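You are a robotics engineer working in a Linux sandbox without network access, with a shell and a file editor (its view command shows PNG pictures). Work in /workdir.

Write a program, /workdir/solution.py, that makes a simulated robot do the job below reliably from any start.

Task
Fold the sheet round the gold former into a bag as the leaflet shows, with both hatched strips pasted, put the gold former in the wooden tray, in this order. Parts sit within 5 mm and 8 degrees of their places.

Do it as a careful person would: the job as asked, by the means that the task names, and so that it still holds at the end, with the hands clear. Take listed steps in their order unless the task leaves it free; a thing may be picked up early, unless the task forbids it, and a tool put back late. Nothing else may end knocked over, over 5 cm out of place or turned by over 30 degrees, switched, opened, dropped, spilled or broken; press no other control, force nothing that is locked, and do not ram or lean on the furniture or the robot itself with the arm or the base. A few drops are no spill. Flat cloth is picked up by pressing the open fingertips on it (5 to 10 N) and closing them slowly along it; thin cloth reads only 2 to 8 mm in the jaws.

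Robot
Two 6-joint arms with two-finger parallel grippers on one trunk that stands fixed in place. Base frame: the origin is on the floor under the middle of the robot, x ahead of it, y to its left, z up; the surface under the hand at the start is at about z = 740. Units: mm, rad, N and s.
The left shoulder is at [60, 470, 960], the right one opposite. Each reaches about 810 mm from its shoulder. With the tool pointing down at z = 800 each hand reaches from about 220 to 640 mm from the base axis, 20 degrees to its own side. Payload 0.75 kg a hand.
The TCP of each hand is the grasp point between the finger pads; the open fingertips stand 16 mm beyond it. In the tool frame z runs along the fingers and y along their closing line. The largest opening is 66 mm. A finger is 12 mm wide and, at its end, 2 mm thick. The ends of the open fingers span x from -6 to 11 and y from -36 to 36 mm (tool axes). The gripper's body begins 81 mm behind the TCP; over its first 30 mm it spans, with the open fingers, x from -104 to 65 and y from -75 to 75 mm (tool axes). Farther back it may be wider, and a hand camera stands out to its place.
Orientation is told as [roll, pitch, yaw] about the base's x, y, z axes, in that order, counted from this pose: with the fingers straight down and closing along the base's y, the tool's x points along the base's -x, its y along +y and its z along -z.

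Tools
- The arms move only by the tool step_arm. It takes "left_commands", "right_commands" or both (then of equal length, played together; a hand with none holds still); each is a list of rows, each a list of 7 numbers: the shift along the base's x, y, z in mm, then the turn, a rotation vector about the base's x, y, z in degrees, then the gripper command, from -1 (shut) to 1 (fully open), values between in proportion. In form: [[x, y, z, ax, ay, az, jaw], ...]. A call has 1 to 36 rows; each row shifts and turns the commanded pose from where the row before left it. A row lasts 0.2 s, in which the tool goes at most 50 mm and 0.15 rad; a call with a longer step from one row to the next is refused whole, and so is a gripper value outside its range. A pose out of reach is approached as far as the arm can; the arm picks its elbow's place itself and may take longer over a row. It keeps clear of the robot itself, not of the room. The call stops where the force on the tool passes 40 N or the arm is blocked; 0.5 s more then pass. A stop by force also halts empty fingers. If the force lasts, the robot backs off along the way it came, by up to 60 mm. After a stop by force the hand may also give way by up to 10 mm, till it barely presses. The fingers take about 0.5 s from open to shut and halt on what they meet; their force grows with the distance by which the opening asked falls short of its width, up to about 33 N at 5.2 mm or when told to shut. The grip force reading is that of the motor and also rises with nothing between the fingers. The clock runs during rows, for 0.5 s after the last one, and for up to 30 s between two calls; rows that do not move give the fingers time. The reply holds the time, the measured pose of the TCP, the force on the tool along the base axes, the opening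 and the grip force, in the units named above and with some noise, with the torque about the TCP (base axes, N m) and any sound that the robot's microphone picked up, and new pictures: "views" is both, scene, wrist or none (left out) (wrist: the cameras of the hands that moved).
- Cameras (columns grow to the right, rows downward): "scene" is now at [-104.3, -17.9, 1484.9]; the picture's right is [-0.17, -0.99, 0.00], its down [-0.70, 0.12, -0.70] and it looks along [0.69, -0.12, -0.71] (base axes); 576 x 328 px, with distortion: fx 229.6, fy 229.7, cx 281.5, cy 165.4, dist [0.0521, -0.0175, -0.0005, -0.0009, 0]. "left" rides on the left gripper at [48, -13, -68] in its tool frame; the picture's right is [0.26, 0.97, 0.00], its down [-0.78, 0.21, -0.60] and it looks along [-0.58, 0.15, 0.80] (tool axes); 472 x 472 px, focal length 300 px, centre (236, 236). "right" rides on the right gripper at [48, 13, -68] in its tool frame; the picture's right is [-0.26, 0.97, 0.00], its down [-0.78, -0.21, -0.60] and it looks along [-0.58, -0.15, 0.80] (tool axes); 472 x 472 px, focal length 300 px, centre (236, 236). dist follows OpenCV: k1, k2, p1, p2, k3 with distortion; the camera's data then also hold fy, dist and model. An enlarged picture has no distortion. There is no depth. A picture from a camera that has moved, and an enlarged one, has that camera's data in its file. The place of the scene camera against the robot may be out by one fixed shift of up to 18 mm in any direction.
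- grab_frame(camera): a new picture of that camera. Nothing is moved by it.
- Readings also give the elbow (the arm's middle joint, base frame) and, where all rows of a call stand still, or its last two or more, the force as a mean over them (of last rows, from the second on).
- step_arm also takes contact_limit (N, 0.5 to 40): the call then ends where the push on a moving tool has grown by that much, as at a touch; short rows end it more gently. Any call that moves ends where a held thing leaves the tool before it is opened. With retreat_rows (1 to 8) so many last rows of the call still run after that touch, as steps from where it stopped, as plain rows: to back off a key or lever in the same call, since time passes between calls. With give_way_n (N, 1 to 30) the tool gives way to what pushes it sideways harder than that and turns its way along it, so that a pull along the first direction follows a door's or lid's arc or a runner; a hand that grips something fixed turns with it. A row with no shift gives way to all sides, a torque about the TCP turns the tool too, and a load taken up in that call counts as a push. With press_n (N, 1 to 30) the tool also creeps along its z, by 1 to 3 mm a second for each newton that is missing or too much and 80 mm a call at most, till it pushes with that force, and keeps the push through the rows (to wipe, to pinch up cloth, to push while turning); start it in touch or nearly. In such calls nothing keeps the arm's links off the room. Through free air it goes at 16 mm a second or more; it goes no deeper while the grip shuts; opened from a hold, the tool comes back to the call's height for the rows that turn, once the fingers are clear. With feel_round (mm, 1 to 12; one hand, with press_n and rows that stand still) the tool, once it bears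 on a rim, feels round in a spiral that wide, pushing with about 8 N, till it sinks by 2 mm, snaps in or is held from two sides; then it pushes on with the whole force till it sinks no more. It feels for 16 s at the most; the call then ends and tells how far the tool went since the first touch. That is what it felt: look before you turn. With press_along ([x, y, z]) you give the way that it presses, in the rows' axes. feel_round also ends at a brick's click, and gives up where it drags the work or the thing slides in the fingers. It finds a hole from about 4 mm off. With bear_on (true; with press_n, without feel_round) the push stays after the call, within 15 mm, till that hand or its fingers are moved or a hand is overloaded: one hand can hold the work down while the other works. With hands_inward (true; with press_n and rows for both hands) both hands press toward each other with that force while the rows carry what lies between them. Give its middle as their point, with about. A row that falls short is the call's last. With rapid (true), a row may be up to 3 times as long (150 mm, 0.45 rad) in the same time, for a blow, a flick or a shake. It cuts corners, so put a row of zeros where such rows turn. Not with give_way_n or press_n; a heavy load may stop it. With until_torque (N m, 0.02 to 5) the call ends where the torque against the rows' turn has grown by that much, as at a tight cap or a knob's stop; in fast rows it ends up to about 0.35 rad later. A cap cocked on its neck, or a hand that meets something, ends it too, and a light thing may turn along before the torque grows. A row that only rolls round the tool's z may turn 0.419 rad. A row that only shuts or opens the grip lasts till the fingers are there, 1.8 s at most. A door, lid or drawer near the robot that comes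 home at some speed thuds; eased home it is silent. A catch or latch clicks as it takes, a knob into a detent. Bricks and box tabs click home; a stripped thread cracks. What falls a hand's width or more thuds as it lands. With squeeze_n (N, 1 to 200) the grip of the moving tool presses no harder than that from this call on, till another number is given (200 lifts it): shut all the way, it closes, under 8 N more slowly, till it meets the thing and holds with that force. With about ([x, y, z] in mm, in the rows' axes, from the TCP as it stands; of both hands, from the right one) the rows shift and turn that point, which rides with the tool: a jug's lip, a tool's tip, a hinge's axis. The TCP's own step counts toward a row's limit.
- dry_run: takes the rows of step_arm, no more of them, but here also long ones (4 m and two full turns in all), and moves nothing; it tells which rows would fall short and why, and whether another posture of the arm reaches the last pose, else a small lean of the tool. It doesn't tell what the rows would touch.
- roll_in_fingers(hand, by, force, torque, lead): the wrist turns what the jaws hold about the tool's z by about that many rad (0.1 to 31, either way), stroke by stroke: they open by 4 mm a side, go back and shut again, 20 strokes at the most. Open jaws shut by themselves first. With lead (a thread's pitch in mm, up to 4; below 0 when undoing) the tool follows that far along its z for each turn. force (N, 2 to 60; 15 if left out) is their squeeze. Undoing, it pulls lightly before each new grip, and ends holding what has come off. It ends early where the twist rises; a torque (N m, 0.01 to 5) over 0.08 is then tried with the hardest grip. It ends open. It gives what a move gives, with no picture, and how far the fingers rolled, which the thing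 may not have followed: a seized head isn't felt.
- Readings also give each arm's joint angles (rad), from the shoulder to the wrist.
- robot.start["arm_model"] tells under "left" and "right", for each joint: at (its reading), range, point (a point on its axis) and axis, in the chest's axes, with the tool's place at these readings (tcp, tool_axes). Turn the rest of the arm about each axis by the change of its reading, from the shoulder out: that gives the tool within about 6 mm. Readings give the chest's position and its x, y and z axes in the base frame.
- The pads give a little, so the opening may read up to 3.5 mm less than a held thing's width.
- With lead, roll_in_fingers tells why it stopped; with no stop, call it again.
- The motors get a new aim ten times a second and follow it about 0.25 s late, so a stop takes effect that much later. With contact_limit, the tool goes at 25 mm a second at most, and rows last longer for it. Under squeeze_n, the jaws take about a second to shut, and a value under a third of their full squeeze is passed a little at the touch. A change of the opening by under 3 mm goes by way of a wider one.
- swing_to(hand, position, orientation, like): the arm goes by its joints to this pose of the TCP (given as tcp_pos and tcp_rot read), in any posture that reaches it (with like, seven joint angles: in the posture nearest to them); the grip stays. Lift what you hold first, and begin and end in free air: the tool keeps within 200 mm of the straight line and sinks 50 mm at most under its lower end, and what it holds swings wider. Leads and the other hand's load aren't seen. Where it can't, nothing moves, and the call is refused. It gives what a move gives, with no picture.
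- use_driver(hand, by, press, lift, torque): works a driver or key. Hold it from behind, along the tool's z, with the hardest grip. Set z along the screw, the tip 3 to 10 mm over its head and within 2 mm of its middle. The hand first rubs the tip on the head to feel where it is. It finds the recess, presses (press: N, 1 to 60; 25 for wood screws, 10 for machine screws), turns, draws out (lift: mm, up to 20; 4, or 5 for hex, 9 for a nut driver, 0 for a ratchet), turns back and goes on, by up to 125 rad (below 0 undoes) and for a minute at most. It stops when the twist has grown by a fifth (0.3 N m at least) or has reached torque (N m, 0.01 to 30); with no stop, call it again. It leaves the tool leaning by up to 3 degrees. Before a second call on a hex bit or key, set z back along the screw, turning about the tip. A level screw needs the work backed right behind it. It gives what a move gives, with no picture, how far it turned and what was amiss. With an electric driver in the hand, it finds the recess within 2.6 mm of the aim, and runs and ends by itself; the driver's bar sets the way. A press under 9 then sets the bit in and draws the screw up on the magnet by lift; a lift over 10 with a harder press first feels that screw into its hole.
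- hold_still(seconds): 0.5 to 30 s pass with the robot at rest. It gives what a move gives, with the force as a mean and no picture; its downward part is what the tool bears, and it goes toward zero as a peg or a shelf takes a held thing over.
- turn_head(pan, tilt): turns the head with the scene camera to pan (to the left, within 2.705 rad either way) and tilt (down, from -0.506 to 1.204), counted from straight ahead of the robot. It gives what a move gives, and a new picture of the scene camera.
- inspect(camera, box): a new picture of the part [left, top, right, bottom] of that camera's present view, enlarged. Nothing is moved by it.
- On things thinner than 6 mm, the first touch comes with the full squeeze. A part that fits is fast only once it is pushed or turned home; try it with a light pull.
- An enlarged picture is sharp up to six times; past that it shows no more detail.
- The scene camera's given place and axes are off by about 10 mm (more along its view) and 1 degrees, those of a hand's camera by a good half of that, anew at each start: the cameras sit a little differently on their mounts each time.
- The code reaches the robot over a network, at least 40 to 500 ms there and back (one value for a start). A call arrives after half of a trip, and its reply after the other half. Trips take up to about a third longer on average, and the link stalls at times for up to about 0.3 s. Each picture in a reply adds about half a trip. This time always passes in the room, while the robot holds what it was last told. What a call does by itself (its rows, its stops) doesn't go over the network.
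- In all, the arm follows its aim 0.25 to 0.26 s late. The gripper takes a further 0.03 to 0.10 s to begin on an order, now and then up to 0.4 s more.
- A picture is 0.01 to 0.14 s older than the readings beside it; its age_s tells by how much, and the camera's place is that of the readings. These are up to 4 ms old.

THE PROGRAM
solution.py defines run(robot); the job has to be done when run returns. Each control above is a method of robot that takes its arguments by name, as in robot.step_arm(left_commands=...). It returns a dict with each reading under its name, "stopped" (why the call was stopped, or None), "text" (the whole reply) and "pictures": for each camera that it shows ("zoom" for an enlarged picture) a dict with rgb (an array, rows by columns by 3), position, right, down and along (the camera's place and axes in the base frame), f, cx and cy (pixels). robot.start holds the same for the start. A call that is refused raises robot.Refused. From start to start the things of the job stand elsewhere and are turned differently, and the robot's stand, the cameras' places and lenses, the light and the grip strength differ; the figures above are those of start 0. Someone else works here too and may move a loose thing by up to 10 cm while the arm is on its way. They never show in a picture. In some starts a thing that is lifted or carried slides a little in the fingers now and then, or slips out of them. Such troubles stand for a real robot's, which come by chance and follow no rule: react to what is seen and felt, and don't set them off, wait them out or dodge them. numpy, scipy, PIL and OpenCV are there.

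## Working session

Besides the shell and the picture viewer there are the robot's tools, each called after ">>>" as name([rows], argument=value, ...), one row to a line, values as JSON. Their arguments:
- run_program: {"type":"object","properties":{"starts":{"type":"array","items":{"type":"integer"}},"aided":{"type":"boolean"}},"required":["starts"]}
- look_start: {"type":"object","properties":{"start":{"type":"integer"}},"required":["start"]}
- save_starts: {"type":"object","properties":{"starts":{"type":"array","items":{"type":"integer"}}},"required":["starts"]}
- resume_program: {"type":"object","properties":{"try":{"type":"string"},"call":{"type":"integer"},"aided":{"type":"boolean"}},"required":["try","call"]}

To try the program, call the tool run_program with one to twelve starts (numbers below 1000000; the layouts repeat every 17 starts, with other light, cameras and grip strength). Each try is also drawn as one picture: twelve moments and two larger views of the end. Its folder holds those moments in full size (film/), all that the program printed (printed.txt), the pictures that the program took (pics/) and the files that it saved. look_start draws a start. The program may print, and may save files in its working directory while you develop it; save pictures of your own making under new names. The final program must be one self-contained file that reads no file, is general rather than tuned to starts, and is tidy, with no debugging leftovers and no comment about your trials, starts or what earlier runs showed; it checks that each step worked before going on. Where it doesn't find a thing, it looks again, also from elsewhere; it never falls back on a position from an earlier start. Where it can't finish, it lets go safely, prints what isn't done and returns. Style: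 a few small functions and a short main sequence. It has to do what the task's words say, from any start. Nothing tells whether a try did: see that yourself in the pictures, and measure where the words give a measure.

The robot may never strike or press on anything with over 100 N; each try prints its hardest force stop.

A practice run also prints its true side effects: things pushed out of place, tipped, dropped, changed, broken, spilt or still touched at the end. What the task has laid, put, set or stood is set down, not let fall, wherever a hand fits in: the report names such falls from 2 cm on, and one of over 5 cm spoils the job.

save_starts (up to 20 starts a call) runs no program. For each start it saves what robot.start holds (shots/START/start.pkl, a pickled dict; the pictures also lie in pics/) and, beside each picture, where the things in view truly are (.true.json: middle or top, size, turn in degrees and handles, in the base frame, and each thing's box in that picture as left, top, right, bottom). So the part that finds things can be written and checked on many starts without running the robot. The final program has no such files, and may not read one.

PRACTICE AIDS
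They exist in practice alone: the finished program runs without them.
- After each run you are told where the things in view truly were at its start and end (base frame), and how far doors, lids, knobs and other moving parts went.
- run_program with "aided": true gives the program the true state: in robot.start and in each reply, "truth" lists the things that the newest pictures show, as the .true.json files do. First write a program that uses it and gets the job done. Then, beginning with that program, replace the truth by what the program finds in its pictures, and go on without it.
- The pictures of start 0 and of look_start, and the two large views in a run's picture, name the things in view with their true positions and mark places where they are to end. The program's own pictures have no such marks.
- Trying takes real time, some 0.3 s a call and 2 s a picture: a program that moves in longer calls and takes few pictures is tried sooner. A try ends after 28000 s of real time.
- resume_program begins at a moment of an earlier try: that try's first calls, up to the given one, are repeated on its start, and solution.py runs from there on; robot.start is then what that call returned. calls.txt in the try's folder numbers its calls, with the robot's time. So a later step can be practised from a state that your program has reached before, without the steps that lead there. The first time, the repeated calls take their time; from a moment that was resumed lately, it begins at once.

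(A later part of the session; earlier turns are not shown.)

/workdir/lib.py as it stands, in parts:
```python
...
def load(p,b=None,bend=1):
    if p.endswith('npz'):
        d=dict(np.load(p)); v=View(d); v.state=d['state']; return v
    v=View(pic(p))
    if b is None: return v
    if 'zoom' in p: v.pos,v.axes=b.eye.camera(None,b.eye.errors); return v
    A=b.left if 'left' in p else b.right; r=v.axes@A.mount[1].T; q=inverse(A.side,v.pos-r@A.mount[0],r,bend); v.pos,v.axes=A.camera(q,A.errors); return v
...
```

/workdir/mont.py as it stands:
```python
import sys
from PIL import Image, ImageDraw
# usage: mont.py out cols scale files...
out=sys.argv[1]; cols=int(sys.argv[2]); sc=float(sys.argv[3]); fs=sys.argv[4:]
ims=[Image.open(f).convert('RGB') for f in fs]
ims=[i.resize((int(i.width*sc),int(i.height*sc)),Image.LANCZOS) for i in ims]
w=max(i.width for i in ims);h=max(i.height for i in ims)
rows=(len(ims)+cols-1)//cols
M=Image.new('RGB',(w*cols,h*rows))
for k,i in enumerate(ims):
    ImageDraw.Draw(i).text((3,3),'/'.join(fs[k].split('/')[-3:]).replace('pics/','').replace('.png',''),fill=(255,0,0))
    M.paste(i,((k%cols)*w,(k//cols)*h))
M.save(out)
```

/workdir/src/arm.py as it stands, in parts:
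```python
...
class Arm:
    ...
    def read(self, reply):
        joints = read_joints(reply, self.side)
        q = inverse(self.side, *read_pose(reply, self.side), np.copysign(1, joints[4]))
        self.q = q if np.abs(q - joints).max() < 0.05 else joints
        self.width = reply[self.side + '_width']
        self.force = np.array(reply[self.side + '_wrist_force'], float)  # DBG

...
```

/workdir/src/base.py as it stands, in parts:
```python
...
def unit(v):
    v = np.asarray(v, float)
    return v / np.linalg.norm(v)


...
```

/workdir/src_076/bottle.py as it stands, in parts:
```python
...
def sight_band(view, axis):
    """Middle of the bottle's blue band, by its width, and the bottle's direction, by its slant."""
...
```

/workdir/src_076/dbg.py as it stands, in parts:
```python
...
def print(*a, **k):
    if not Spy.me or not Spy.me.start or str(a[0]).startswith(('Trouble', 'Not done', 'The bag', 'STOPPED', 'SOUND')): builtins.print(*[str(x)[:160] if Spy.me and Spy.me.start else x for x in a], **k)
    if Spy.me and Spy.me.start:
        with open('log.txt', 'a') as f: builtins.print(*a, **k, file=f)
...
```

```bash
cd /workdir; ls runs/077_start205/pics | grep png | tail -32 | tr '\n' ' '; tail -30 runs/077_start205/calls.txt | cut -c1-200; cat lib.py; cat src/dbg.py; cat dev.sh
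```

```text
266_left.png 279_left.png 281_zoom.png 325_zoom.png 330_zoom.png 331_zoom.png 332_zoom.png 333_zoom.png 335_zoom.png 338_right.png 341_right.png 348_zoom.png 349_zoom.png 350_zoom.png 351_zoom.png 353_zoom.png 356_right.png 358_right.png 364_zoom.png 365_zoom.png 366_zoom.png 367_zoom.png 370_zoom.png 373_right.png 376_right.png 382_zoom.png 383_zoom.png 384_zoom.png 385_zoom.png 387_zoom.png 391_right.png 393_right.png 320 815.1 s inspect
321 822.7 s step_arm
322 823.0 s inspect
323 826.0 s step_arm
324 828.0 s step_arm
325 828.2 s grab_frame
326 830.8 s step_arm
327 832.4 s step_arm
328 832.7 s grab_frame
329 835.5 s step_arm
330 837.1 s step_arm
331 838.7 s step_arm
332 840.7 s step_arm
333 847.6 s step_arm
334 847.9 s inspect
335 848.4 s inspect
336 848.9 s inspect
337 849.5 s inspect
338 856.8 s step_arm
339 857.1 s inspect
340 860.1 s step_arm
341 862.1 s step_arm
342 862.4 s grab_frame
343 864.9 s step_arm
344 865.2 s grab_frame
345 867.8 s step_arm
346 869.4 s step_arm
347 871.0 s step_arm
348 873.0 s step_arm
349 879.9 s step_arm
import time,sys,json,glob
for f in 'base arm vision survey room bench push bottle tube end main dbg'.split(): exec(open(f'/workdir/src/{f}.py').read())
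class Fk: start={}; Refused=0
def pic(p):
    p=p.replace('.png',''); d=json.load(open(p+'.json')); d['rgb']=cv2.imread(p+'.png')[...,::-1].copy(); return d
def load(p,b=None,bend=1):
    if p.endswith('npz'):
        d=dict(np.load(p)); v=View(d); v.state=d['state']; return v
    v=View(pic(p))
    if b is None: return v
    if 'zoom' in p: v.pos,v.axes=b.eye.camera(None,b.eye.errors); return v
    A=b.left if 'left' in p else b.right; r=v.axes@A.mount[1].T; q=inverse(A.side,v.pos-r@A.mount[0],r,bend); v.pos,v.axes=A.camera(q,A.errors); return v
def masks(v):
    o=v.rgb.copy(); o[v.gold]=255,255,0; o[v.wood]=255,0,0; o[v.dark]=0,0,120; return o


def draw(fit, scale=1):
    im = cv2.resize(np.ascontiguousarray(fit.view.rgb), None, fx=scale, fy=scale)
    w, px, n, kind = fit.samples((0, 1, 2, 3))
    for p, k in zip(px, kind):
        cv2.circle(im, tuple(int(round(v)) for v in ((p + .5) * scale - .5) * 16), 16, [(255, 0, 0), (0, 200, 0), (255, 0, 255), (0, 160, 255)][k], -1, cv2.LINE_AA, 4)
    cv2.putText(im, f'{fit.share:.2f} {fit.count}', (5, im.shape[0] - 8), 0, 0.6, (255, 0, 0), 2)
    return im
def show(fit, name):
    n = Spy.me.n if Spy.me else 0; cv2.imwrite(f'v{n:03d}_{name}.jpg', draw(fit)[..., ::-1])
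    v = fit.view; np.savez_compressed(f'v{n:03d}_{name}.npz', rgb=v.rgb, position=v.pos, right=v.axes[:, 0], down=v.axes[:, 1], along=v.axes[:, 2], f=v.f, cx=v.centre[0] + .5, cy=v.centre[1] + .5, state=fit.prior[:-6])
def sheet(ims, cols, name, scale=1):
    h = max(i.shape[0] for i in ims); w = max(i.shape[1] for i in ims); rows = (len(ims) + cols - 1) // cols
    M = np.zeros((h * rows, w * cols, 3), np.uint8)
    for k, i in enumerate(ims): M[k // cols * h:k // cols * h + i.shape[0], k % cols * w:k % cols * w + i.shape[1]] = i
    cv2.imwrite(name, cv2.resize(M, None, fx=scale, fy=scale, interpolation=cv2.INTER_AREA)[..., ::-1])
def tdict(reply):
    return {x['name'].replace('white scored ', '').replace('sheet ', '').replace(' flap',''): x for x in reply.get('truth') or []}
def true_flat(reply):
    t = tdict(reply)
    ref = {('gold former','centre'):(33.7,0),('sheet','centre'):(0,0),('bottom','centre'):(-102.4,0),('bottom','pivot'):(-81.3,0),('left back','centre'):(1.1,127.8),('left back','pivot'):(1.4,98.8),('left point','centre'):(-95.7,126),('left point','pivot'):(-80,122.3),('left side','centre'):(1.4,74.4),('left tuck','centre'):(-92,74.4),('right back','centre'):(1.1,-129.3),('right back','pivot'):(1.4,-100.3),('right point','centre'):(-95.7,-127.4),('right point','pivot'):(-80,-123.7),('right side','centre'):(1.4,-75.3),('right tuck','centre'):(-92,-75.3)}
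    a = np.array([complex(*v) for k, v in ref.items() if k[0] in t]); b = np.array([complex(*t[k[0]][k[1]][:2]) for k in ref if k[0] in t])
    r = ((b - b.mean()) * np.conj(a - a.mean())).sum(); r /= abs(r); o = b.mean() - r * a.mean()
    s = FLAT.copy(); s[:3] = o.real, o.imag, np.angle(r); return s
import pickle, io, traceback
np.set_printoptions(precision=1, suppress=True, linewidth=220)
class Spy:
    me = None
    def __init__(s, robot): Spy.me = s; s.r = robot; s.n = 0; s.start = robot.start; s.Refused = robot.Refused; s.last = robot.start; s.t = robot.start.get('time', 0); s.truth = tdict(robot.start)
    def __getattr__(s, k):
        f = getattr(s.r, k)
        def g(**kw):
            s.n += 1; r = f(**kw); s.last = r; s.t = r.get('time', s.t); s.truth.update(tdict(r))
            if r.get('stopped'): print('STOPPED', s.n, r['stopped'])
            for l in r.get('text', '').split('\n'):
                if 'sound' in l or 'thud' in l: print('SOUND', s.n, l)
            return r
        return g
class _P(pickle.Pickler):
    def persistent_id(s, o):
        if isinstance(o, Spy): return 'robot'
        if o is Survey.miss: return 'Survey.miss'
        if isinstance(o, type) and globals().get(o.__name__) is o and o.__module__ == Spy.__module__: return o.__name__
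class Stop(BaseException): pass
def keep(job, name):
    job.robot.hold_still(seconds=0.5); job.done = getattr(job, 'done', []) + [name]
    with open(f'k{job.robot.n:03d}.pkl', 'wb') as f: _P(f).dump((job.robot.n, job))
    if STOP and STOP in name: raise Stop
import builtins
def print(*a, **k):
    if not Spy.me or not Spy.me.start or str(a[0]).startswith(('Trouble', 'Not done', 'The bag', 'STOPPED', 'SOUND')): builtins.print(*[str(x)[:160] if Spy.me and Spy.me.start else x for x in a], **k)
    if Spy.me and Spy.me.start:
        with open('log.txt', 'a') as f: builtins.print(*a, **k, file=f)
def run(robot):
    b = restore(robot, '/workdir/runs/' + PKL + '.pkl') if PKL else Bench(Spy(robot)); done = list(getattr(b, 'done', []))
    try:
        for prepare, steps in STAGES:
            def once(b):
                if prepare.__name__ in done: done.remove(prepare.__name__)
                else: prepare(b)
            once.__name__ = prepare.__name__; steps = {k: v for k, v in steps.items() if k not in done}
            if not steps:
                if b.done[-1] in dict(STAGES)[prepare]: let_go(b)
            elif carry_out(b, once, steps): return print('Not done')
        print('The bag is done')
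    except Stop: pass
    except Exception: builtins.print(traceback.format_exc()[-900:]); tell(b, 'CRASH')
def restore(robot, blob):
    spy = Spy(robot); u = pickle.Unpickler(io.BytesIO(blob) if isinstance(blob, bytes) else open(blob, 'rb'))
    u.persistent_load = lambda k: spy if k == 'robot' else eval(k)
    spy.n, job = u.load()
    return job
def tell(job, tag='', point=None):
    if not job.robot.truth: return print(tag, f't={job.robot.t:.0f} (call {job.robot.n})')
    v = job.eye.look(WORK.place(job.work, [0, 0, 25]), 520); t = job.robot.truth; F = rz(job.work[YAW]); o = job.at(0, 0, 0)
    cv2.imwrite(f'v{job.robot.n:03d}_T{tag.replace("== ", "").split()[0]}.jpg', v.rgb[..., ::-1])
    print(tag, f't={job.robot.t:.0f}', ' '.join(f"{abs(t[k]['now']):.0f}" if k in t else '?' for k in ('left side','left back','right side','right back','left tuck','right tuck','left point','right point','bottom')),
          *[f"| {k[-6:]} {(t[k]['centre'] - o) @ F - d} {np.degrees(wrap(2 * (np.radians(t[k]['yaw'] + 90) - job.work[YAW]))) / 2:.0f} t{t[k]['tilt']}" for k, d in (('sheet', 0), ('gold former', np.array([33.7, 0, 25]))) if k in t],
          '' if point is None else f'tip {(job.left.pose(point=np.array(point))[0] - o) @ F}', '' if point is None else f'F {job.left.force @ F} {job.right.force @ F}', f'({job.robot.n})')
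    return v
#!/bin/bash
# dev.sh [stop: part of a step name] [NNN_startK/kNNN]   builds a development solution.py; debug output goes to log.txt
cd /workdir; cat src/{base,arm,vision,survey,room,bench,push,bottle,tube,end,main,dbg}.py > solution.py
cat >> solution.py <<X
STOP, PKL = '$1', '$2'
X
```

```bash
cd /workdir && P=runs/077_start205/pics; python mont.py m.png 4 0.7 $P/338_right.png $P/341_right.png $P/356_right.png $P/358_right.png $P/373_right.png $P/376_right.png $P/391_right.png $P/393_right.png
```

```text
(no output)
```

View /workdir/m.png

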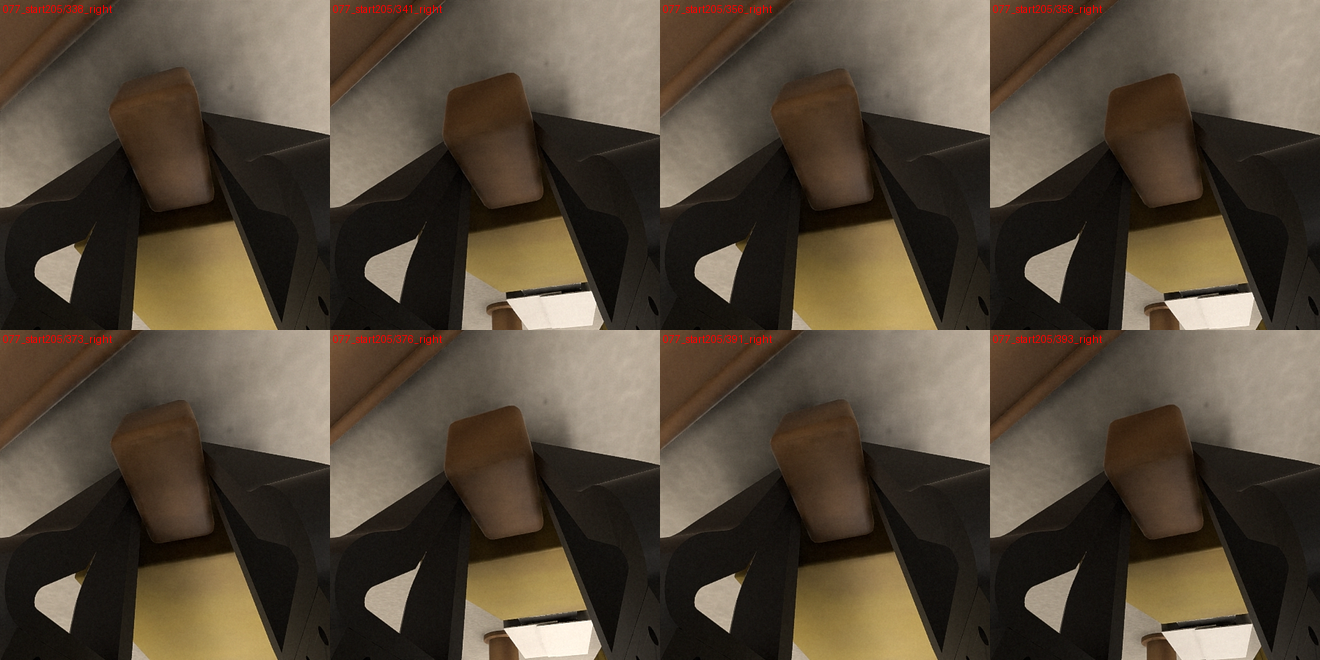

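```bash
cd /workdir && for s in 206 208 209; do echo $s; ls runs/077_start$s/pics | grep png | sed 's/.png//; s/_left/L/; s/_right/R/; s/_zoom/z/' | tr '\n' ' '; echo; done
```

```text
206
000L 000R 000_scene 003_scene 004z 005z 006z 007z 008z 009z 010L 012L 013L 015L 017L 019L 021L 023L 025L 027L 029L 031L 035z 036z 037z 038R 040R 042R 044R 046R 048R 049R 051R 052R 054R 057z 060z 061z 062z 063z 064z 065z 068z 074z 075z 076z 077z 079z 081L 085L 087L 089L 090z 094L 099L 101L 102z 103L 107L 109L 111L 113L 115L 121z 130z 144z 147z 148z 149z 150z 152z 158z 159z 160z 163z 168z 169z 170z 173z 187L 195L 204L 212L 215z 216z 218L 223L 225L 227L 228L 231L 233L 235L 237L 239L 242L 244L 246L 248L 250L 252L 254L 256L 258L 260L 262L 265L 267L 269L 271L 279z 280z 282z 283z 285z 299L 306L 314L 321L 324z 325z 328L 333L 335L 337L 338z 341L 344L 347L 348z 349L 351L 353L 355L 357L 359L 361L 363L 365L 367L 369L 371L 373L 375L 378L 380L 382L 384L 386L 388L 390L 392L 394L 396L 398L 400L 402L 404L 406L 409L 411L 425L 428z 473z 479z 480z 481z 482z 484z 487R 490R 494z 498z 
208
000L 000R 000_scene 003_scene 004z 005z 006z 007z 008z 009z 010L 012L 013L 015L 017L 019L 021L 023L 025L 027L 028L 030L 031L 033L 037z 038z 039z 040R 042R 044R 045R 047R 048R 050R 053z 056z 057z 058z 059z 060z 061z 064z 070z 071z 072z 073z 074z 076L 080L 082L 085L 086z 090L 095L 098L 099z 100L 103L 105L 107L 109L 112L 114L 116L 118L 120L 128z 138z 151z 155z 156z 157z 158z 160z 166z 167z 168z 170z 176z 177z 178z 180z 186z 187z 188z 190z 196z 197z 198z 200z 206z 207z 208z 210z 215z 216z 217z 220z 236L 246L 255L 264L 271L 280L 282z 283z 285L 289L 291L 294L 295z 299L 302L 304L 305z 306L 309L 311L 313L 315L 317L 320L 322L 324L 326L 328L 330L 332L 334L 336L 338L 340L 342L 344L 346L 348L 350L 353L 355L 357L 359L 361L 363L 365L 367L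 375z 376z 377z 378z 380z 395L 402L 411L 418z 419z 420z 421z 423z 437L 446L 455L 462z 463z 464z 465z 467z 481L 488L 497L 
209
000L 000R 000_scene 003_scene 004z 005z 006z 007z 008z 009z 010L 012L 013L 015L 017L 019L 021L 023L 025L 027L 028L 030L 034z 035z 036z 037R 039R 040R 042R 044R 046R 047R 049R 052z 055z 056z 057z 058z 059z 060z 063z 069z 070z 071z 074z 080z 081z 082z 083z 084z 086L 090L 092L 093L 097L 099L 102L 104L 106L 113z 114z 115z 116z 117z 118z 119z 120z 123L 127L 129L 130L 134L 136L 138L 140L 142L 149z 150z 151z 152z 153z 154z 155z 156z 159L 163L 165L 166L 169L 171L 174L 176L 178L 180L 182L 184L 186L 193z 194z 195z 196z 197z 198z 199z 200z 203L 206L 208L 209L 212L 214L 216L 219L 221L 
```

```bash
cd /workdir && P=runs/077_start206/pics; python mont.py m.png 6 0.5 $(for n in 081 085 087 115 218 223 225 227 228 231 235 239 250 260 271 328 333 335 341 349 353 357 361 365 380 396 406 411; do echo $P/${n}_left.png; done) $P/215_zoom.png $P/324_zoom.png; P=runs/077_start208/pics; python mont.py m2.png 6 0.5 $(for n in 076 080 082 120 285 289 291 294 299 302 304 306 309 313 317 322 328 334 340 346 353 359 365 367; do echo $P/${n}_left.png; done)
```

```text
(no output)
```

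View /workdir/m.png

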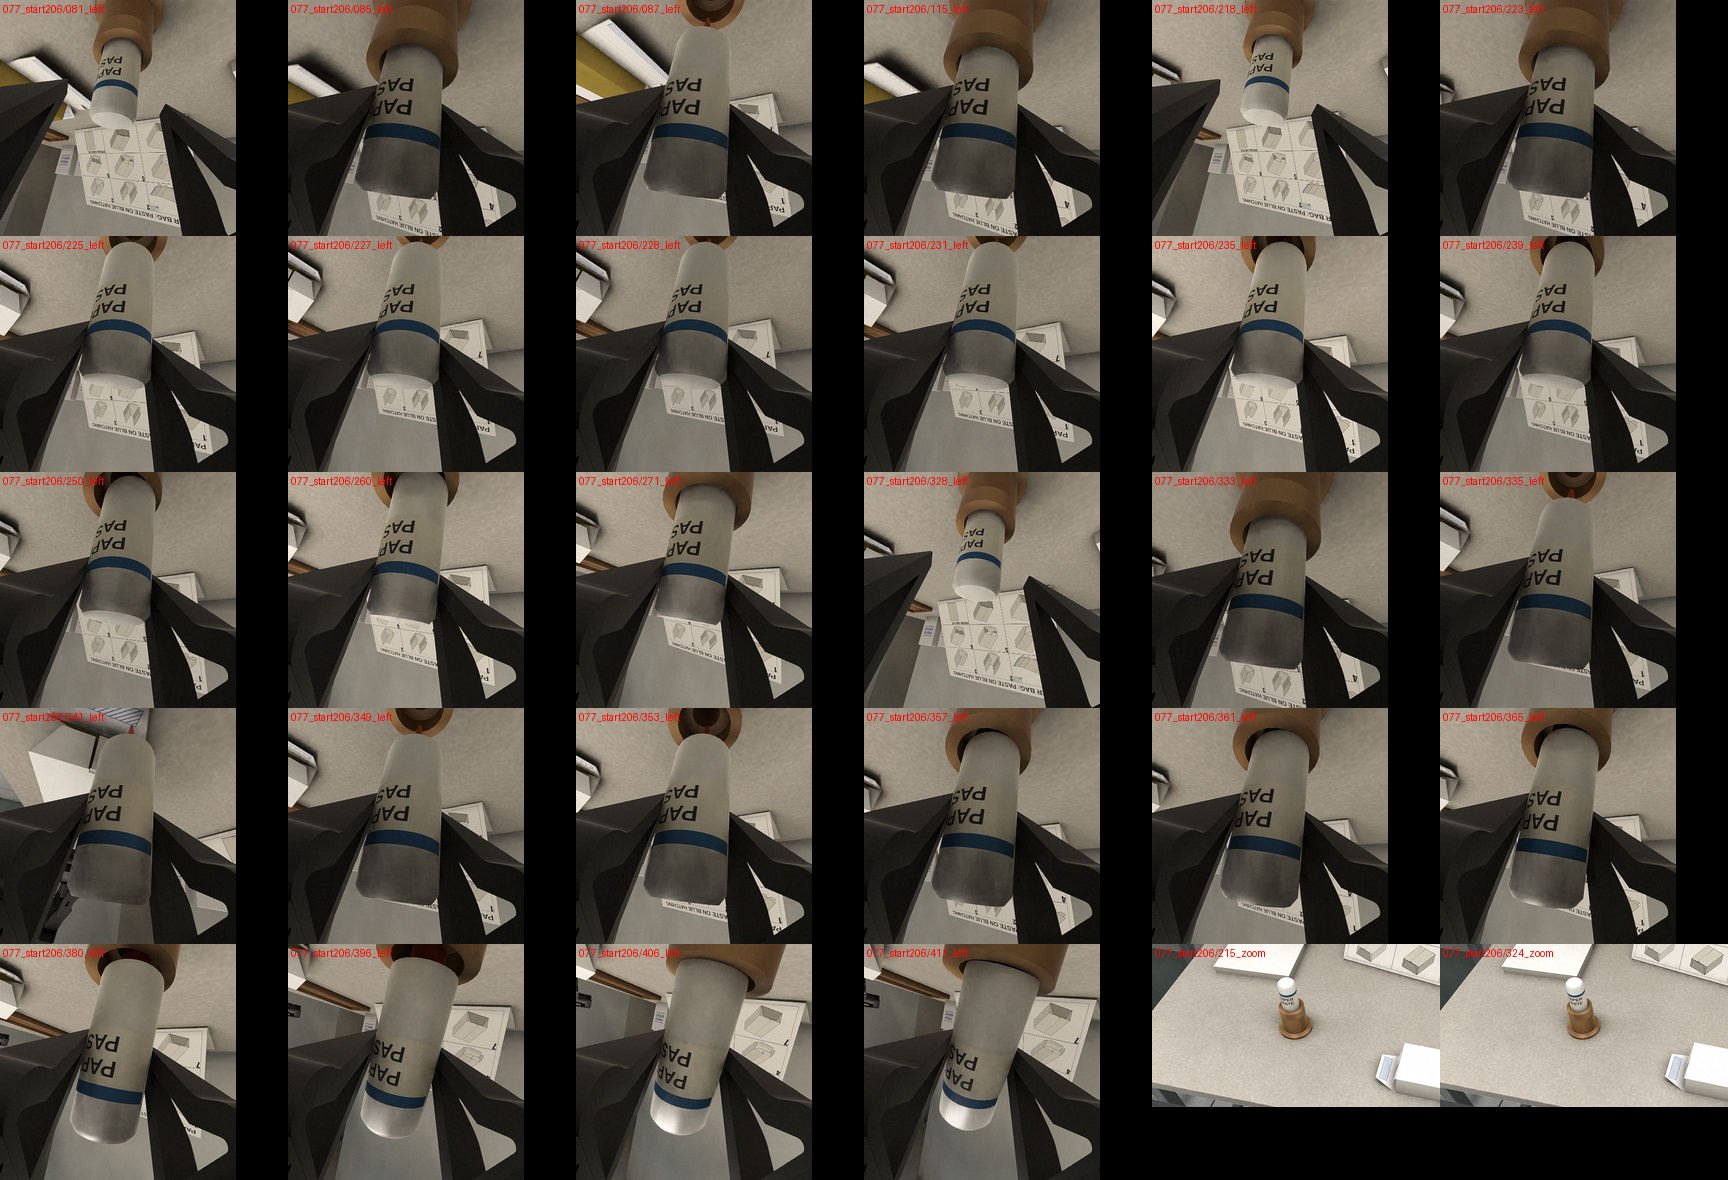

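View /workdir/m2.png

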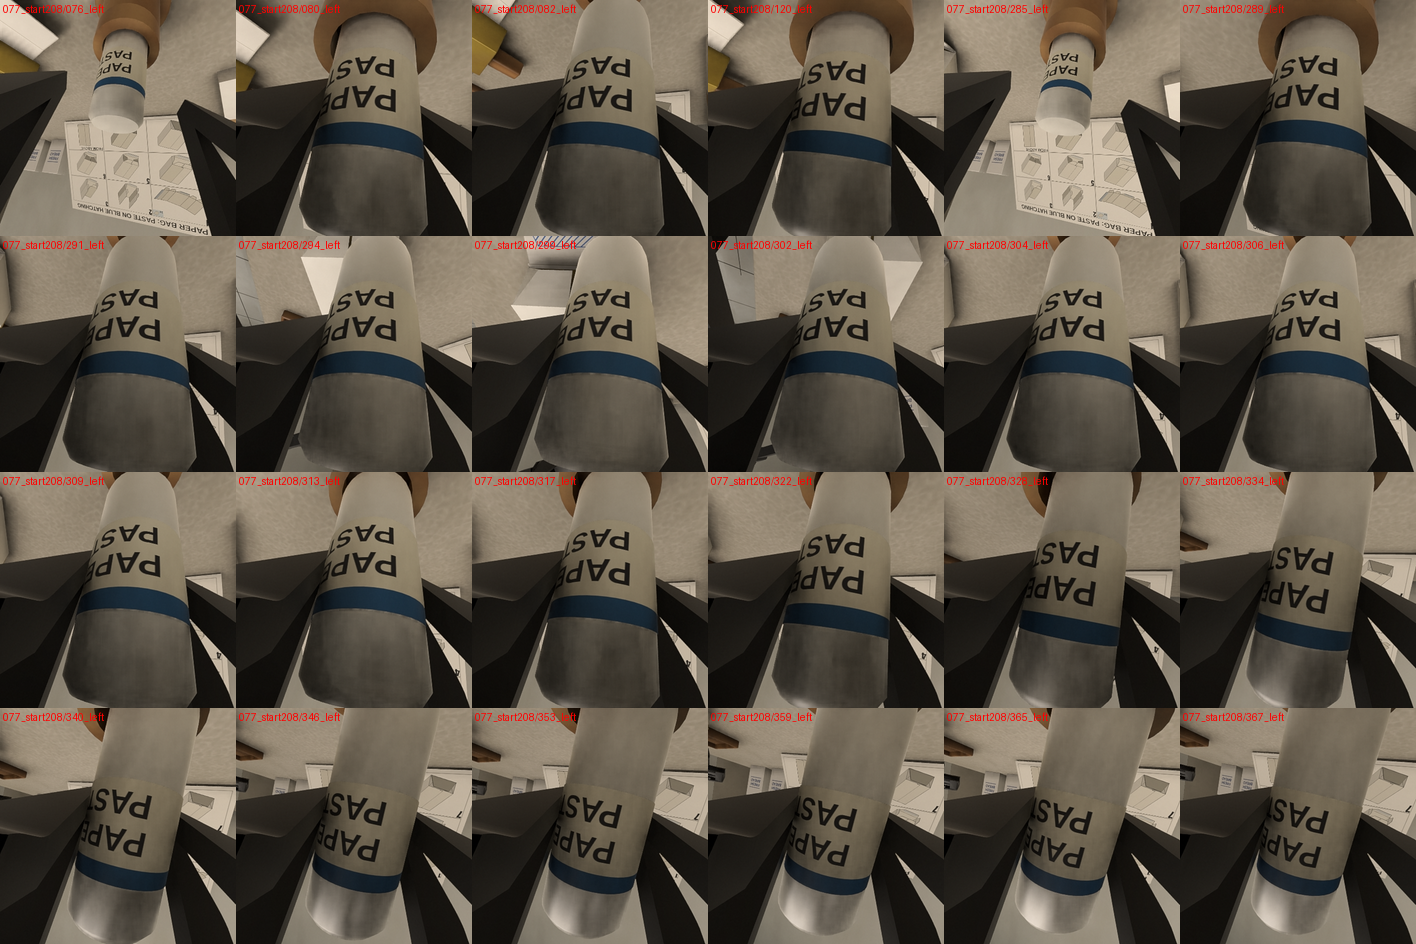

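```bash
cd /workdir && cat > t.py <<'E'
exec(open('lib.py').read())
for run,ranges in (('206',((85,115),(223,271),(333,411))),('208',((80,120),(289,367))),('209',((90,106),(163,186)))):
  for a,b in ranges:
    print(run,a); axis=-Z; home=None
    for n in range(a,b+1):
        try: v=load(f'runs/077_start{run}/pics/{n:03d}_left.png')
        except Exception: continue
        if home is not None: axis=v.axes@ca
        c,axis=sight_band(v,axis); ca=axis@v.axes
        noz=c+101*axis; sh=c+69*axis
        if home is None:
            home=sh; c0=c; h=unit(np.r_[(c-v.pos)[:2],0]); F=np.c_[h,np.cross(Z,h),Z]; ca0=ca; p0=v.pos
        if np.linalg.norm((sh-home)[:2])<30 and n<a+50: print('  ',n,'shoulder',(sh-home)@F,'band',(c-c0)@F,'axis',(axis@F)[:2]*57.3,'twist %.1f'%np.degrees(np.arccos(min(1,ca@ca0))))
E
python t.py
```

```text
206 85
   85 shoulder [0. 0. 0.] band [0. 0. 0.] axis [-1.5  0.1] twist 0.0
   87 shoulder [-0.7  0.6 76. ] band [-2.2  0.3 76. ] axis [-0.3  0.4] twist 0.3
   101 shoulder [-0.7  3.8 76. ] band [-2.4  3.6 76. ] axis [-0.2  0.3] twist 0.2
   103 shoulder [-1.1  4.1 76. ] band [-2.7  3.8 76. ] axis [-0.2  0.4] twist 0.1
   107 shoulder [-0.8  0.8 62.1] band [-2.6  0.6 62.1] axis [-0.   0.3] twist 0.1
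   109 shoulder [-2.1  0.6 50.9] band [-3.3  0.8 50.9] axis [-0.5  0. ] twist 0.1
   111 shoulder [-0.9 -0.6 26.6] band [-2.8 -0.2 26.6] axis [ 0.  -0.2] twist 0.3
   113 shoulder [-0.2  0.3 10.9] band [-2.1  0.5 10.9] axis [ 0. -0.] twist 0.3
   115 shoulder [-1.7 -0.8  0.6] band [-3.  -0.4  0.7] axis [-0.5 -0.2] twist 0.2
206 223
   223 shoulder [0. 0. 0.] band [0. 0. 0.] axis [-1.9 -0. ] twist 0.0
   225 shoulder [-2.9 -0.8 51.8] band [-1.1  0.6 51.7] axis [-3.5 -1.2] twist 3.1
   227 shoulder [-4.4  0.3 75.7] band [-6.4  2.  75.7] axis [-0.3 -1.5] twist 2.7
   228 shoulder [-4.5  0.3 75.5] band [-6.2  2.1 75.5] axis [-0.5 -1.5] twist 2.9
   231 shoulder [-0.9  1.9 63.2] band [-2.4  3.5 63.2] axis [-0.7 -1.4] twist 3.1
   233 shoulder [-0.2  2.3 51.8] band [-1.9  4.1 51.8] axis [-0.5 -1.6] twist 3.1
   235 shoulder [ 0.5  3.1 27.2] band [-0.8  4.5 27.2] axis [-0.8 -1.2] twist 3.4
   237 shoulder [ 3.5  3.8 17.4] band [ 0.5  4.8 17.5] axis [ 0.6 -0.9] twist 3.2
   239 shoulder [-1.7  1.5 25.8] band [-3.6  3.1 25.9] axis [-0.3 -1.3] twist 3.1
   242 shoulder [ 1.9  2.6 17. ] band [-0.3  3.4 17. ] axis [-0.  -0.7] twist 3.6
   244 shoulder [ 2.5  1.8 27.3] band [ 0.5  2.5 27.3] axis [-0.2 -0.6] twist 3.6
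   246 shoulder [ 4.6  1.2 17.1] band [ 1.5  2.4 17.1] axis [ 0.6 -1. ] twist 3.3
   248 shoulder [ 0.2  3.9 26.9] band [-1.7  4.9 26.9] axis [-0.4 -0.9] twist 3.4
   250 shoulder [ 2.8  5.1 17.7] band [ 0.4  5.5 17.7] axis [ 0.1 -0.4] twist 3.9
   252 shoulder [ 0.4 -0.4 27.8] band [-1.6  0.7 27.8] axis [-0.2 -1. ] twist 4.1
   254 shoulder [ 1.6  0.  11.5] band [-0.7  1.3 11.5] axis [-0.1 -1.1] twist 4.1
   256 shoulder [ 3.   0.2 11.2] band [ 2.1  0.9 11.2] axis [-1.2 -0.6] twist 6.2
   258 shoulder [ 4.5  3.9 21. ] band [ 1.9  4.6 21. ] axis [ 0.2 -0.6] twist 6.1
   260 shoulder [ 8.4  4.7 17.9] band [ 8.8  3.7 17.9] axis [-2.2  0.7] twist 10.3
   262 shoulder [ 1.5  2.6 28.8] band [-2.   2.8 28.9] axis [ 1.  -0.3] twist 9.7
   265 shoulder [ 2.8  2.7 20.3] band [ 1.2  2.4 20.3] axis [-0.6  0.2] twist 11.7
   267 shoulder [ 6.  -0.9 30.4] band [ 2.6 -0.8 30.5] axis [ 0.9 -0.2] twist 11.6
   269 shoulder [ 5.8 -1.5 14.1] band [ 3.  -1.2 14.1] axis [ 0.4 -0.3] twist 11.7
   271 shoulder [ 6.6 -0.9  5.3] band [ 3.5 -1.   5.4] axis [0.6 0. ] twist 11.8
206 333
   333 shoulder [0. 0. 0.] band [0. 0. 0.] axis [-2.2 -0.2] twist 0.0
   335 shoulder [-3.   1.3 75. ] band [-5.1  1.6 75.1] axis [-0.5 -0.4] twist 0.2
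   347 shoulder [-0.9  2.1 76.3] band [-3.3  2.1 76.4] axis [-0.2 -0.1] twist 0.4
   349 shoulder [-0.8  2.2 76.4] band [-3.3  2.1 76.5] axis [-0.2 -0.1] twist 0.4
   351 shoulder [-1.4  0.9 62.4] band [-3.7  1.2 62.4] axis [-0.3 -0.4] twist 0.4
   353 shoulder [-1.2  1.9 52.3] band [-3.3  1.9 52.3] axis [-0.5 -0.1] twist 0.2
   355 shoulder [-0.5  1.2 27.9] band [-3.3  1.5 28. ] axis [ 0.  -0.4] twist 0.4
   357 shoulder [ 0.6  1.8 18.1] band [ 0.8  1.1 18.1] axis [-2.4  0.5] twist 2.6
   359 shoulder [-0.1  1.3 27.4] band [-3.3  1.3 27.5] axis [ 0.5 -0.2] twist 2.2
   361 shoulder [ 1.6  2.  19.1] band [ 0.6  0.9 19.2] axis [-1.4  0.8] twist 4.7
   363 shoulder [ 3.3 -0.  28.5] band [ 0.1 -0.3 28.6] axis [0.4 0.1] twist 4.6
   365 shoulder [ 4.4  1.6 20.3] band [ 3.7 -0.2 20.3] axis [-1.6  1.3] twist 7.5
   367 shoulder [ 3.3  3.5 30.6] band [-0.5  2.  30.6] axis [1.  1.1] twist 7.5
   369 shoulder [ 4.5  4.5 21.8] band [ 1.9  2.5 21.8] axis [-0.1  1.5] twist 9.3
   371 shoulder [ 2.2 -1.  30.9] band [-1.4 -2.1 30.9] axis [0.8 0.8] twist 9.2
   373 shoulder [ 4.  -0.6 22.3] band [ 4.4 -2.9 22.2] axis [-2.6  1.8] twist 13.7
   375 shoulder [ 5.1  1.8 31.5] band [ 1.4  0.1 31.5] axis [0.8 1.3] twist 14.0
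   378 shoulder [ 8.4  2.  24.2] band [ 7.6 -1.4 24.1] axis [-1.5  2.7] twist 18.0
   380 shoulder [ 4.1  3.  34.8] band [-0.7 -0.  34.8] axis [1.8 2.3] twist 18.0
   382 shoulder [ 6.4  5.2 26.8] band [ 1.5  1.3 26.7] axis [1.9 3.1] twist 19.0
208 80
   80 shoulder [0. 0. 0.] band [0. 0. 0.] axis [-2.1  3.3] twist 0.0
   82 shoulder [-1.6  5.9 73.3] band [-4.1  6.3 73.4] axis [-0.  3.] twist 0.3
   98 shoulder [-1.5  2.5 70.1] band [-2.   2.7 70.2] axis [-1.7  3.1] twist 0.9
   100 shoulder [-1.3  3.  70. ] band [-1.4  2.9 70. ] axis [-2.   3.4] twist 0.4
   103 shoulder [-0.1  1.2 60.8] band [-2.4  1.4 60.8] axis [-0.2  3.2] twist 0.5
   105 shoulder [-0.6  1.4 51.7] band [-2.7  2.  51.8] axis [-0.4  2.9] twist 0.6
   107 shoulder [ 0.5  0.9 28.4] band [-1.6  1.4 28.5] axis [-0.4  2.9] twist 0.5
   109 shoulder [ 1.8  1.5 17.1] band [ 1.3  1.2 17.1] axis [-1.8  3.5] twist 1.6
   112 shoulder [-1.6  2.  27.8] band [-3.9  2.5 27.8] axis [-0.2  2.9] twist 1.7
   114 shoulder [-1.9  1.8 17.1] band [-2.3  1.6 17. ] axis [-1.8  3.6] twist 3.6
   116 shoulder [ 0.2  0.6 28.2] band [-1.5  0.9 28.2] axis [-0.7  3.1] twist 3.9
   118 shoulder [ 0.4 -3.2 10.9] band [-1.7 -2.2 11. ] axis [-0.4  2.5] twist 3.8
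   120 shoulder [-1.1 -4.2  0.6] band [-2.6 -3.   0.7] axis [-0.9  2.3] twist 3.7
208 289
   289 shoulder [0. 0. 0.] band [0. 0. 0.] axis [-1.8  3.2] twist 0.0
   291 shoulder [-1.2  0.9 69.6] band [-4.4  1.9 69.7] axis [0.9 2.3] twist 1.9
   304 shoulder [-0.4  2.9 71.6] band [-1.1  2.8 71.6] axis [-1.2  3.2] twist 2.3
   306 shoulder [-0.3  3.1 71.7] band [-1.2  3.  71.7] axis [-1.   3.3] twist 2.5
   309 shoulder [ 0.5  1.3 61.7] band [-1.1  1.4 61.7] axis [-0.5  3. ] twist 2.2
   311 shoulder [ 0.3  2.5 52.8] band [-1.5  2.6 52.9] axis [-0.3  3.1] twist 2.3
   313 shoulder [-1.2 -0.7 28.6] band [-2.8 -0.6 28.7] axis [-0.4  3.1] twist 2.2
   315 shoulder [ 0.   1.7 17.6] band [ 2.1  0.1 17.4] axis [-3.5  4.5] twist 1.8
   317 shoulder [-1.9  1.4 25.9] band [-3.5  1.6 26. ] axis [-0.4  3. ] twist 1.6
   320 shoulder [-1.8  0.4 16.6] band [ 1.1 -1.5 16.3] axis [-4.2  4.7] twist 6.1
   322 shoulder [-2.3 -2.9 23.8] band [-3.5 -2.4 23.8] axis [-0.8  2.7] twist 6.0
   324 shoulder [-0.5 -1.3 15.4] band [ 1.3 -2.8 15.2] axis [-3.3  4.4] twist 9.5
   326 shoulder [-3.1  0.4 22. ] band [-3.9  0.8 22. ] axis [-1.1  2.9] twist 9.5
   328 shoulder [-1.9  1.2 14.9] band [-0.4  0.1 14.7] axis [-3.1  4.1] twist 12.6
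   330 shoulder [-5.  -4.4 21.4] band [-6.3 -4.3 21.4] axis [-0.7  3.1] twist 12.5
   332 shoulder [-2.7 -2.3 13.7] band [ 0.1 -4.9 13.4] axis [-4.1  5.3] twist 17.0
   334 shoulder [-0.1 -3.7 22.1] band [-1.5 -4.2 22.1] axis [-0.5  3.7] twist 17.0
   336 shoulder [-0.7 -2.4 12.8] band [ 1.3 -5.  12.5] axis [-3.4  5.3] twist 20.7
   338 shoulder [-4.3 -3.7 21.4] band [-5.7 -3.9 21.5] axis [-0.6  3.3] twist 20.7
209 90
   90 shoulder [0. 0. 0.] band [0. 0. 0.] axis [-1.3 -2. ] twist 0.0
   92 shoulder [-4.3  0.4 73.1] band [-4.4  0.6 73.1] axis [-1.2 -2.2] twist 0.2
   93 shoulder [-4.3  0.4 73.1] band [-4.4  0.7 73.1] axis [-1.3 -2.1] twist 0.1
   97 shoulder [-4.1  0.3 59.7] band [-4.1  0.5 59.6] axis [-1.4 -2.1] twist 0.0
   99 shoulder [-1.6  0.8 51.6] band [-2.7  0.9 51.6] axis [-0.5 -2. ] twist 0.1
   102 shoulder [-0.2 -0.3 26.8] band [-1.2  0.  26.8] axis [-0.5 -2.3] twist 0.0
   104 shoulder [-0.  -0.4 10.5] band [-1.4  0.1 10.5] axis [-0.2 -2.4] twist 0.1
   106 shoulder [-0.8  0.1  1.1] band [-1.8  0.5  1.1] axis [-0.5 -2.3] twist 0.1
209 163
   163 shoulder [0. 0. 0.] band [0. 0. 0.] axis [-1.2 -2. ] twist 0.0
   165 shoulder [-5.7  0.2 71.5] band [-5.5  0.4 71.5] axis [-1.3 -2.2] twist 0.3
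   166 shoulder [-5.3  0.2 71.6] band [-5.5  0.4 71.5] axis [-1.1 -2.2] twist 0.5
   169 shoulder [-3.5  0.4 60.6] band [-3.3  0.6 60.6] axis [-1.4 -2.1] twist 0.4
   171 shoulder [-2.7  0.4 49.9] band [-2.6  0.7 49.9] axis [-1.3 -2.3] twist 0.4
   174 shoulder [-1.   1.6 26.1] band [-1.3  1.8 26.1] axis [-1.  -2.2] twist 0.3
   176 shoulder [ 1.2  1.8 17.9] band [ 2.8  0.8 17.9] axis [-2.5 -1.2] twist 3.0
   178 shoulder [-0.2  1.4 25.6] band [-1.2  1.8 25.6] axis [-0.3 -2.4] twist 2.8
   180 shoulder [ 2.   3.  18.4] band [ 3.3  1.7 18.4] axis [-2.2 -0.9] twist 6.0
   182 shoulder [ 4.   1.3 26.2] band [ 2.9  0.7 26.3] axis [-0.2 -1.5] twist 6.5
   184 shoulder [ 3.5  0.6 13.1] band [ 2.6  0.1 13.2] axis [-0.4 -1.6] twist 7.6
   186 shoulder [4.6 1.  2.8] band [3.5 0.3 2.9] axis [-0.3 -1.4] twist 8.7
```

```bash
cd /workdir && sed -n 60,160p src/bottle.py | grep DBG; for r in runs/076_*; do echo $r; grep -E 'nozzle|band|back' $r/log.txt | cut -c1-150 | head -34; done | head -90
```

```text
        print('   band', band)  # DBG
        t = self.bench.robot.truth.get('paste bottle'); print('   nozzle', self.nozzle, self.axis * 57, round(self.level()), self.arm.pose(point=self.nozzle)[0] - t['centre'] + 63 * Z if t else '')  # DBG
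        print('   back', bench.robot.grab_frame(camera='left') and bench.robot.truth.get('paste bottle'))  # DBG
runs/076_start106
   band [437.5 422.4 854. ]
   nozzle [52.5  1.6 65.8] [29.6  0.4 48.7] 761 [-0.5  1.8  3.2]
   nozzle [53.3  0.9 65.8] [30.3 -0.  48.3] 834 [-1.2  0.   2.8]
   nozzle [52.3 -0.1 65.3] [29.2 -0.2 48.9] 834 [ 0.2 -1.7  1.2]
   nozzle [51.9 -0.  65.6] [29.  -0.1 49.1] 780 [ 0.9 -1.   0.3]
   nozzle [52.5  0.1 65.4] [29.4 -0.1 48.8] 834 [ 0.  -1.1  0.2]
   nozzle [53.2  1.3 65.7] [30.2  0.2 48.4] 834 [-0.2  0.6  2.8]
   nozzle [53.5  1.  65.8] [30.4 -0.  48.2] 834 [-0.6  0.5  2.7]
   nozzle [53.6  1.4 65.7] [30.4  0.1 48.2] 824 [0.8 0.1 2.6]
   nozzle [53.6  1.1 65.6] [30.4  0.1 48.2] 814 [ 0.5 -0.4  2.9]
   nozzle [53.5  1.1 65.6] [30.3  0.  48.3] 788 [ 0.4 -0.1  2.5]
   nozzle [53.5  1.1 65.6] [30.3  0.1 48.3] 772 [-0.3  0.   3.2]
   nozzle [53.6  1.3 65.6] [30.4  0.1 48.2] 764 [0.8 0.6 2.6]
   back {'name': 'paste bottle', 'centre': [431.0, 431.0, 821.0], 'size': [38.0, 38.0, 126.0], 'yaw': -89.0, 'tilt': 0, 'foot_top_z': [758.0, 884.0]}
== closing the back seam t=364 92 89 90 91 0 0 0 0 20 | sheet [0.2 0.3 0. ] -1 t0 | former [-0.4 -1.2  0. ] -1 t0   (124)
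   band [438.4 424.  854. ]
   nozzle [54.1  0.2 65.7] [30.2 -0.5 48.3] 762 [-1.6  1.5  3.5]
   nozzle [53.9  0.2 65.9] [30.3 -0.6 48.3] 836 [-0.2 -0.6  3.3]
   nozzle [53.8 -0.7 65.7] [30.1 -0.9 48.4] 834 [-1.1 -2.2  2.4]
   nozzle [53.7 -0.8 65.8] [30.  -0.9 48.5] 767 [-0.2 -1.7  1.6]
   nozzle [54.1 -0.9 65.7] [30.3 -1.  48.2] 836 [-1.3 -1.3  1.9]
   nozzle [53.8  0.3 65.8] [30.2 -0.5 48.3] 833 [-0.8 -1.7  3.2]
   nozzle [53.9  0.4 65.9] [30.3 -0.5 48.3] 833 [-0.7 -1.6  3.2]
   nozzle [54.1  0.5 65.8] [30.4 -0.5 48.2] 824 [ 0.1 -0.3  3.5]
   nozzle [54.1  0.4 65.8] [30.4 -0.5 48.2] 815 [-0.4 -1.2  2.6]
   nozzle [54.   0.2 65.7] [30.3 -0.5 48.3] 790 [-0.1 -1.3  3.4]
   nozzle [55.7  0.3 64.6] [31.9 -0.5 47.2] 779 [-0.4  0.3  3. ]
   nozzle [55.4  0.4 64.7] [31.8 -0.5 47.3] 793 [ 0.5 -1.1  2.6]
   nozzle [57.   0.1 63. ] [33.2 -0.5 46.3] 779 [-0.4  0.4  3.2]
   nozzle [57.3  0.1 62.9] [33.4 -0.5 46.2] 791 [ 0.6 -1.   3.4]
   nozzle [59.2  0.1 60.9] [34.9 -0.4 45. ] 779 [ 0.4 -0.5  3.5]
   nozzle [59.4 -0.1 60.7] [34.9 -0.5 45. ] 793 [ 0.9 -1.1  3.5]
   nozzle [60.4 -0.  59.7] [36.  -0.5 44.2] 780 [ 1.2 -0.5  3.7]
   nozzle [60.3 -0.2 59.7] [35.8 -0.4 44.4] 792 [ 0.4 -2.2  3.7]
runs/076_start109
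   band [478.5 426.3 854. ]
   nozzle [50.4  0.5 70.2] [30.5 -0.  48.1] 759 [-7.1  1.8  1.3]
   nozzle [50.1  0.7 69.8] [30.   0.1 48.5] 835 [-5.4 -0.3  0.9]
   nozzle [49.6 -0.4 69.4] [29.3 -0.2 48.9] 833 [-5.3 -0.4  0.9]
   nozzle [49.6 -0.7 69.2] [29.2 -0.3 48.9] 781 [-4.3  0.5  1.9]
   nozzle [50.  -0.7 69.4] [29.6 -0.4 48.7] 835 [-5.2 -0.1  0.8]
   nozzle [50.2  0.4 69.8] [29.9  0.  48.5] 832 [-6.7  1.   1.3]
   nozzle [50.4  0.5 69.8] [30.2 -0.  48.4] 832 [-5.8  1.2  1.2]
   nozzle [50.   0.2 69.8] [29.8 -0.1 48.6] 822 [-5.9 -0.3  1.6]
   nozzle [50.2  0.3 69.8] [30.  -0.  48.5] 813 [-6.5  0.9  1.7]
   nozzle [50.1  0.2 70. ] [29.9 -0.1 48.5] 789 [-5.8  0.2  1.8]
   nozzle [50.4  0.3 69.9] [30.1 -0.1 48.4] 773 [-6.6  0.1  0.7]
   nozzle [52.   0.4 68.5] [31.7 -0.  47.4] 771 [-6.2  1.2  1.1]
   nozzle [52.8  0.2 67.7] [32.1 -0.1 47.1] 783 [-5.6  1.4  1.8]
   nozzle [52.5  0.5 67.9] [32.  -0.  47.2] 773 [-5.5  0.6  1.8]
   nozzle [52.5  0.1 67.9] [32.  -0.1 47.2] 764 [-5.8 -0.1  1.6]
   back {'name': 'paste bottle', 'centre': [479.0, 430.0, 821.0], 'size': [38.0, 38.0, 126.0], 'yaw': -90.0, 'tilt': 0, 'foot_top_z': [758.0, 884.0]}
== closing the back seam t=412 92 89 90 90 0 0 0 0 20 | sheet [4.6 1.7 0. ] -0 t0 | former [4.2 1.1 0. ] -0 t0   (136)
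   band [477.7 425.2 854. ]
   nozzle [50.9  0.5 68.3] [30.4  0.1 48.2] 759 [-6.3  1.7  1.4]
   nozzle [50.6  0.2 68.4] [29.9 -0.  48.5] 832 [-6.1  0.1  0.4]
   nozzle [50.1 -0.6 68.1] [29.3 -0.3 48.9] 835 [-5.8 -0.5  1. ]
   nozzle [50.3 -0.8 68.1] [29.4 -0.4 48.8] 765 [-6.3  0.8  1.4]
   nozzle [50.1 -0.6 68.4] [29.5 -0.3 48.8] 835 [-4.8 -1.5  0.5]
   nozzle [50.5  0.2 68.6] [29.8 -0.1 48.6] 835 [-5.7  0.6  1.1]
   nozzle [50.3  0.4 68.5] [29.6  0.1 48.7] 835 [-5.5  0.7  1.2]
   nozzle [50.5  0.5 68.4] [29.7  0.1 48.6] 821 [-6.1  0.6  0.9]
   nozzle [50.3  0.6 68.7] [29.8  0.1 48.6] 811 [-6.   0.3  1.2]
   nozzle [50.7  0.6 68.7] [30.   0.1 48.5] 787 [-5.6  0.2  0.5]
   nozzle [50.9  0.6 68.8] [30.3  0.  48.3] 771 [-5.4  0.7  1.1]
   nozzle [50.8  0.8 69. ] [30.3  0.1 48.3] 761 [-5.1  0.7  0.8]
   back {'name': 'paste bottle', 'centre': [479.0, 430.0, 821.0], 'size': [38.0, 38.0, 126.0], 'yaw': -90.0, 'tilt': 0, 'foot_top_z': [758.0, 884.0]}
runs/076_start111
   band [376.9 325.2 854. ]
   nozzle [48.7 -0.8 69.4] [30.  -0.5 48.4] 759 [-6.   1.2  1.4]
   nozzle [48.4 -0.9 69.4] [29.8 -0.5 48.6] 834 [-5.6 -0.7  1.5]
   nozzle [48.3 -1.4 69.3] [29.6 -0.7 48.7] 834 [-4.8 -0.5  1.7]
   nozzle [48.4 -1.3 69.2] [29.7 -0.6 48.6] 780 [-4.8 -0.7  1.3]
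   nozzle [48.5 -1.2 69.3] [29.7 -0.6 48.6] 833 [-4.9  0.5  1.7]
   nozzle [48.3 -1.  69.4] [29.7 -0.6 48.6] 834 [-5.9 -0.8  1. ]
   nozzle [48.3 -0.9 69.5] [29.7 -0.5 48.6] 834 [-5.7 -0.8  1. ]
   nozzle [48.2 -0.9 69.5] [29.7 -0.5 48.7] 821 [-4.8 -1.   1.4]
   nozzle [48.3 -0.8 69.5] [29.7 -0.5 48.6] 812 [-5.3 -0.8  1.8]
   nozzle [48.2 -0.8 69.6] [29.7 -0.5 48.7] 787 [-4.9  0.2  1.1]
   nozzle [48.1 -0.9 69.5] [29.6 -0.5 48.7] 770 [-4.9 -0.4  1.9]
   nozzle [48.1 -0.8 69.6] [29.7 -0.5 48.7] 761 [-5.5 -0.7  1.9]
   back {'name': 'paste bottle', 'centre': [380.0, 330.0, 821.0], 'size': [38.0, 38.0, 126.0], 'yaw': -90.0, 'tilt': 0, 'foot_top_z': [758.0, 884.0]}
== closing the back seam t=321 90 91 92 89 0 0 0 0 20 | sheet [-3.   4.5  0. ] -0 t0 | former [-2.2  5.   0. ] -0 t0   (120)
   band [377.6 325.7 854. ]
   nozzle [48.6 -0.2 68.5] [29.9 -0.2 48.6] 759 [-5.8  1.7  1.4]
   nozzle [48.7 -0.5 68.3] [29.8 -0.3 48.6] 835 [-5.1 -0.4  1. ]
   nozzle [48.6 -0.6 68.4] [29.7 -0.3 48.6] 833 [-5.   0.3  1.6]
   nozzle [48.5 -0.5 68.4] [29.7 -0.3 48.6] 766 [-3.7  0.2  1.5]
   nozzle [48.3 -0.8 68.4] [29.5 -0.4 48.8] 837 [-3.6 -0.3  0.9]
```

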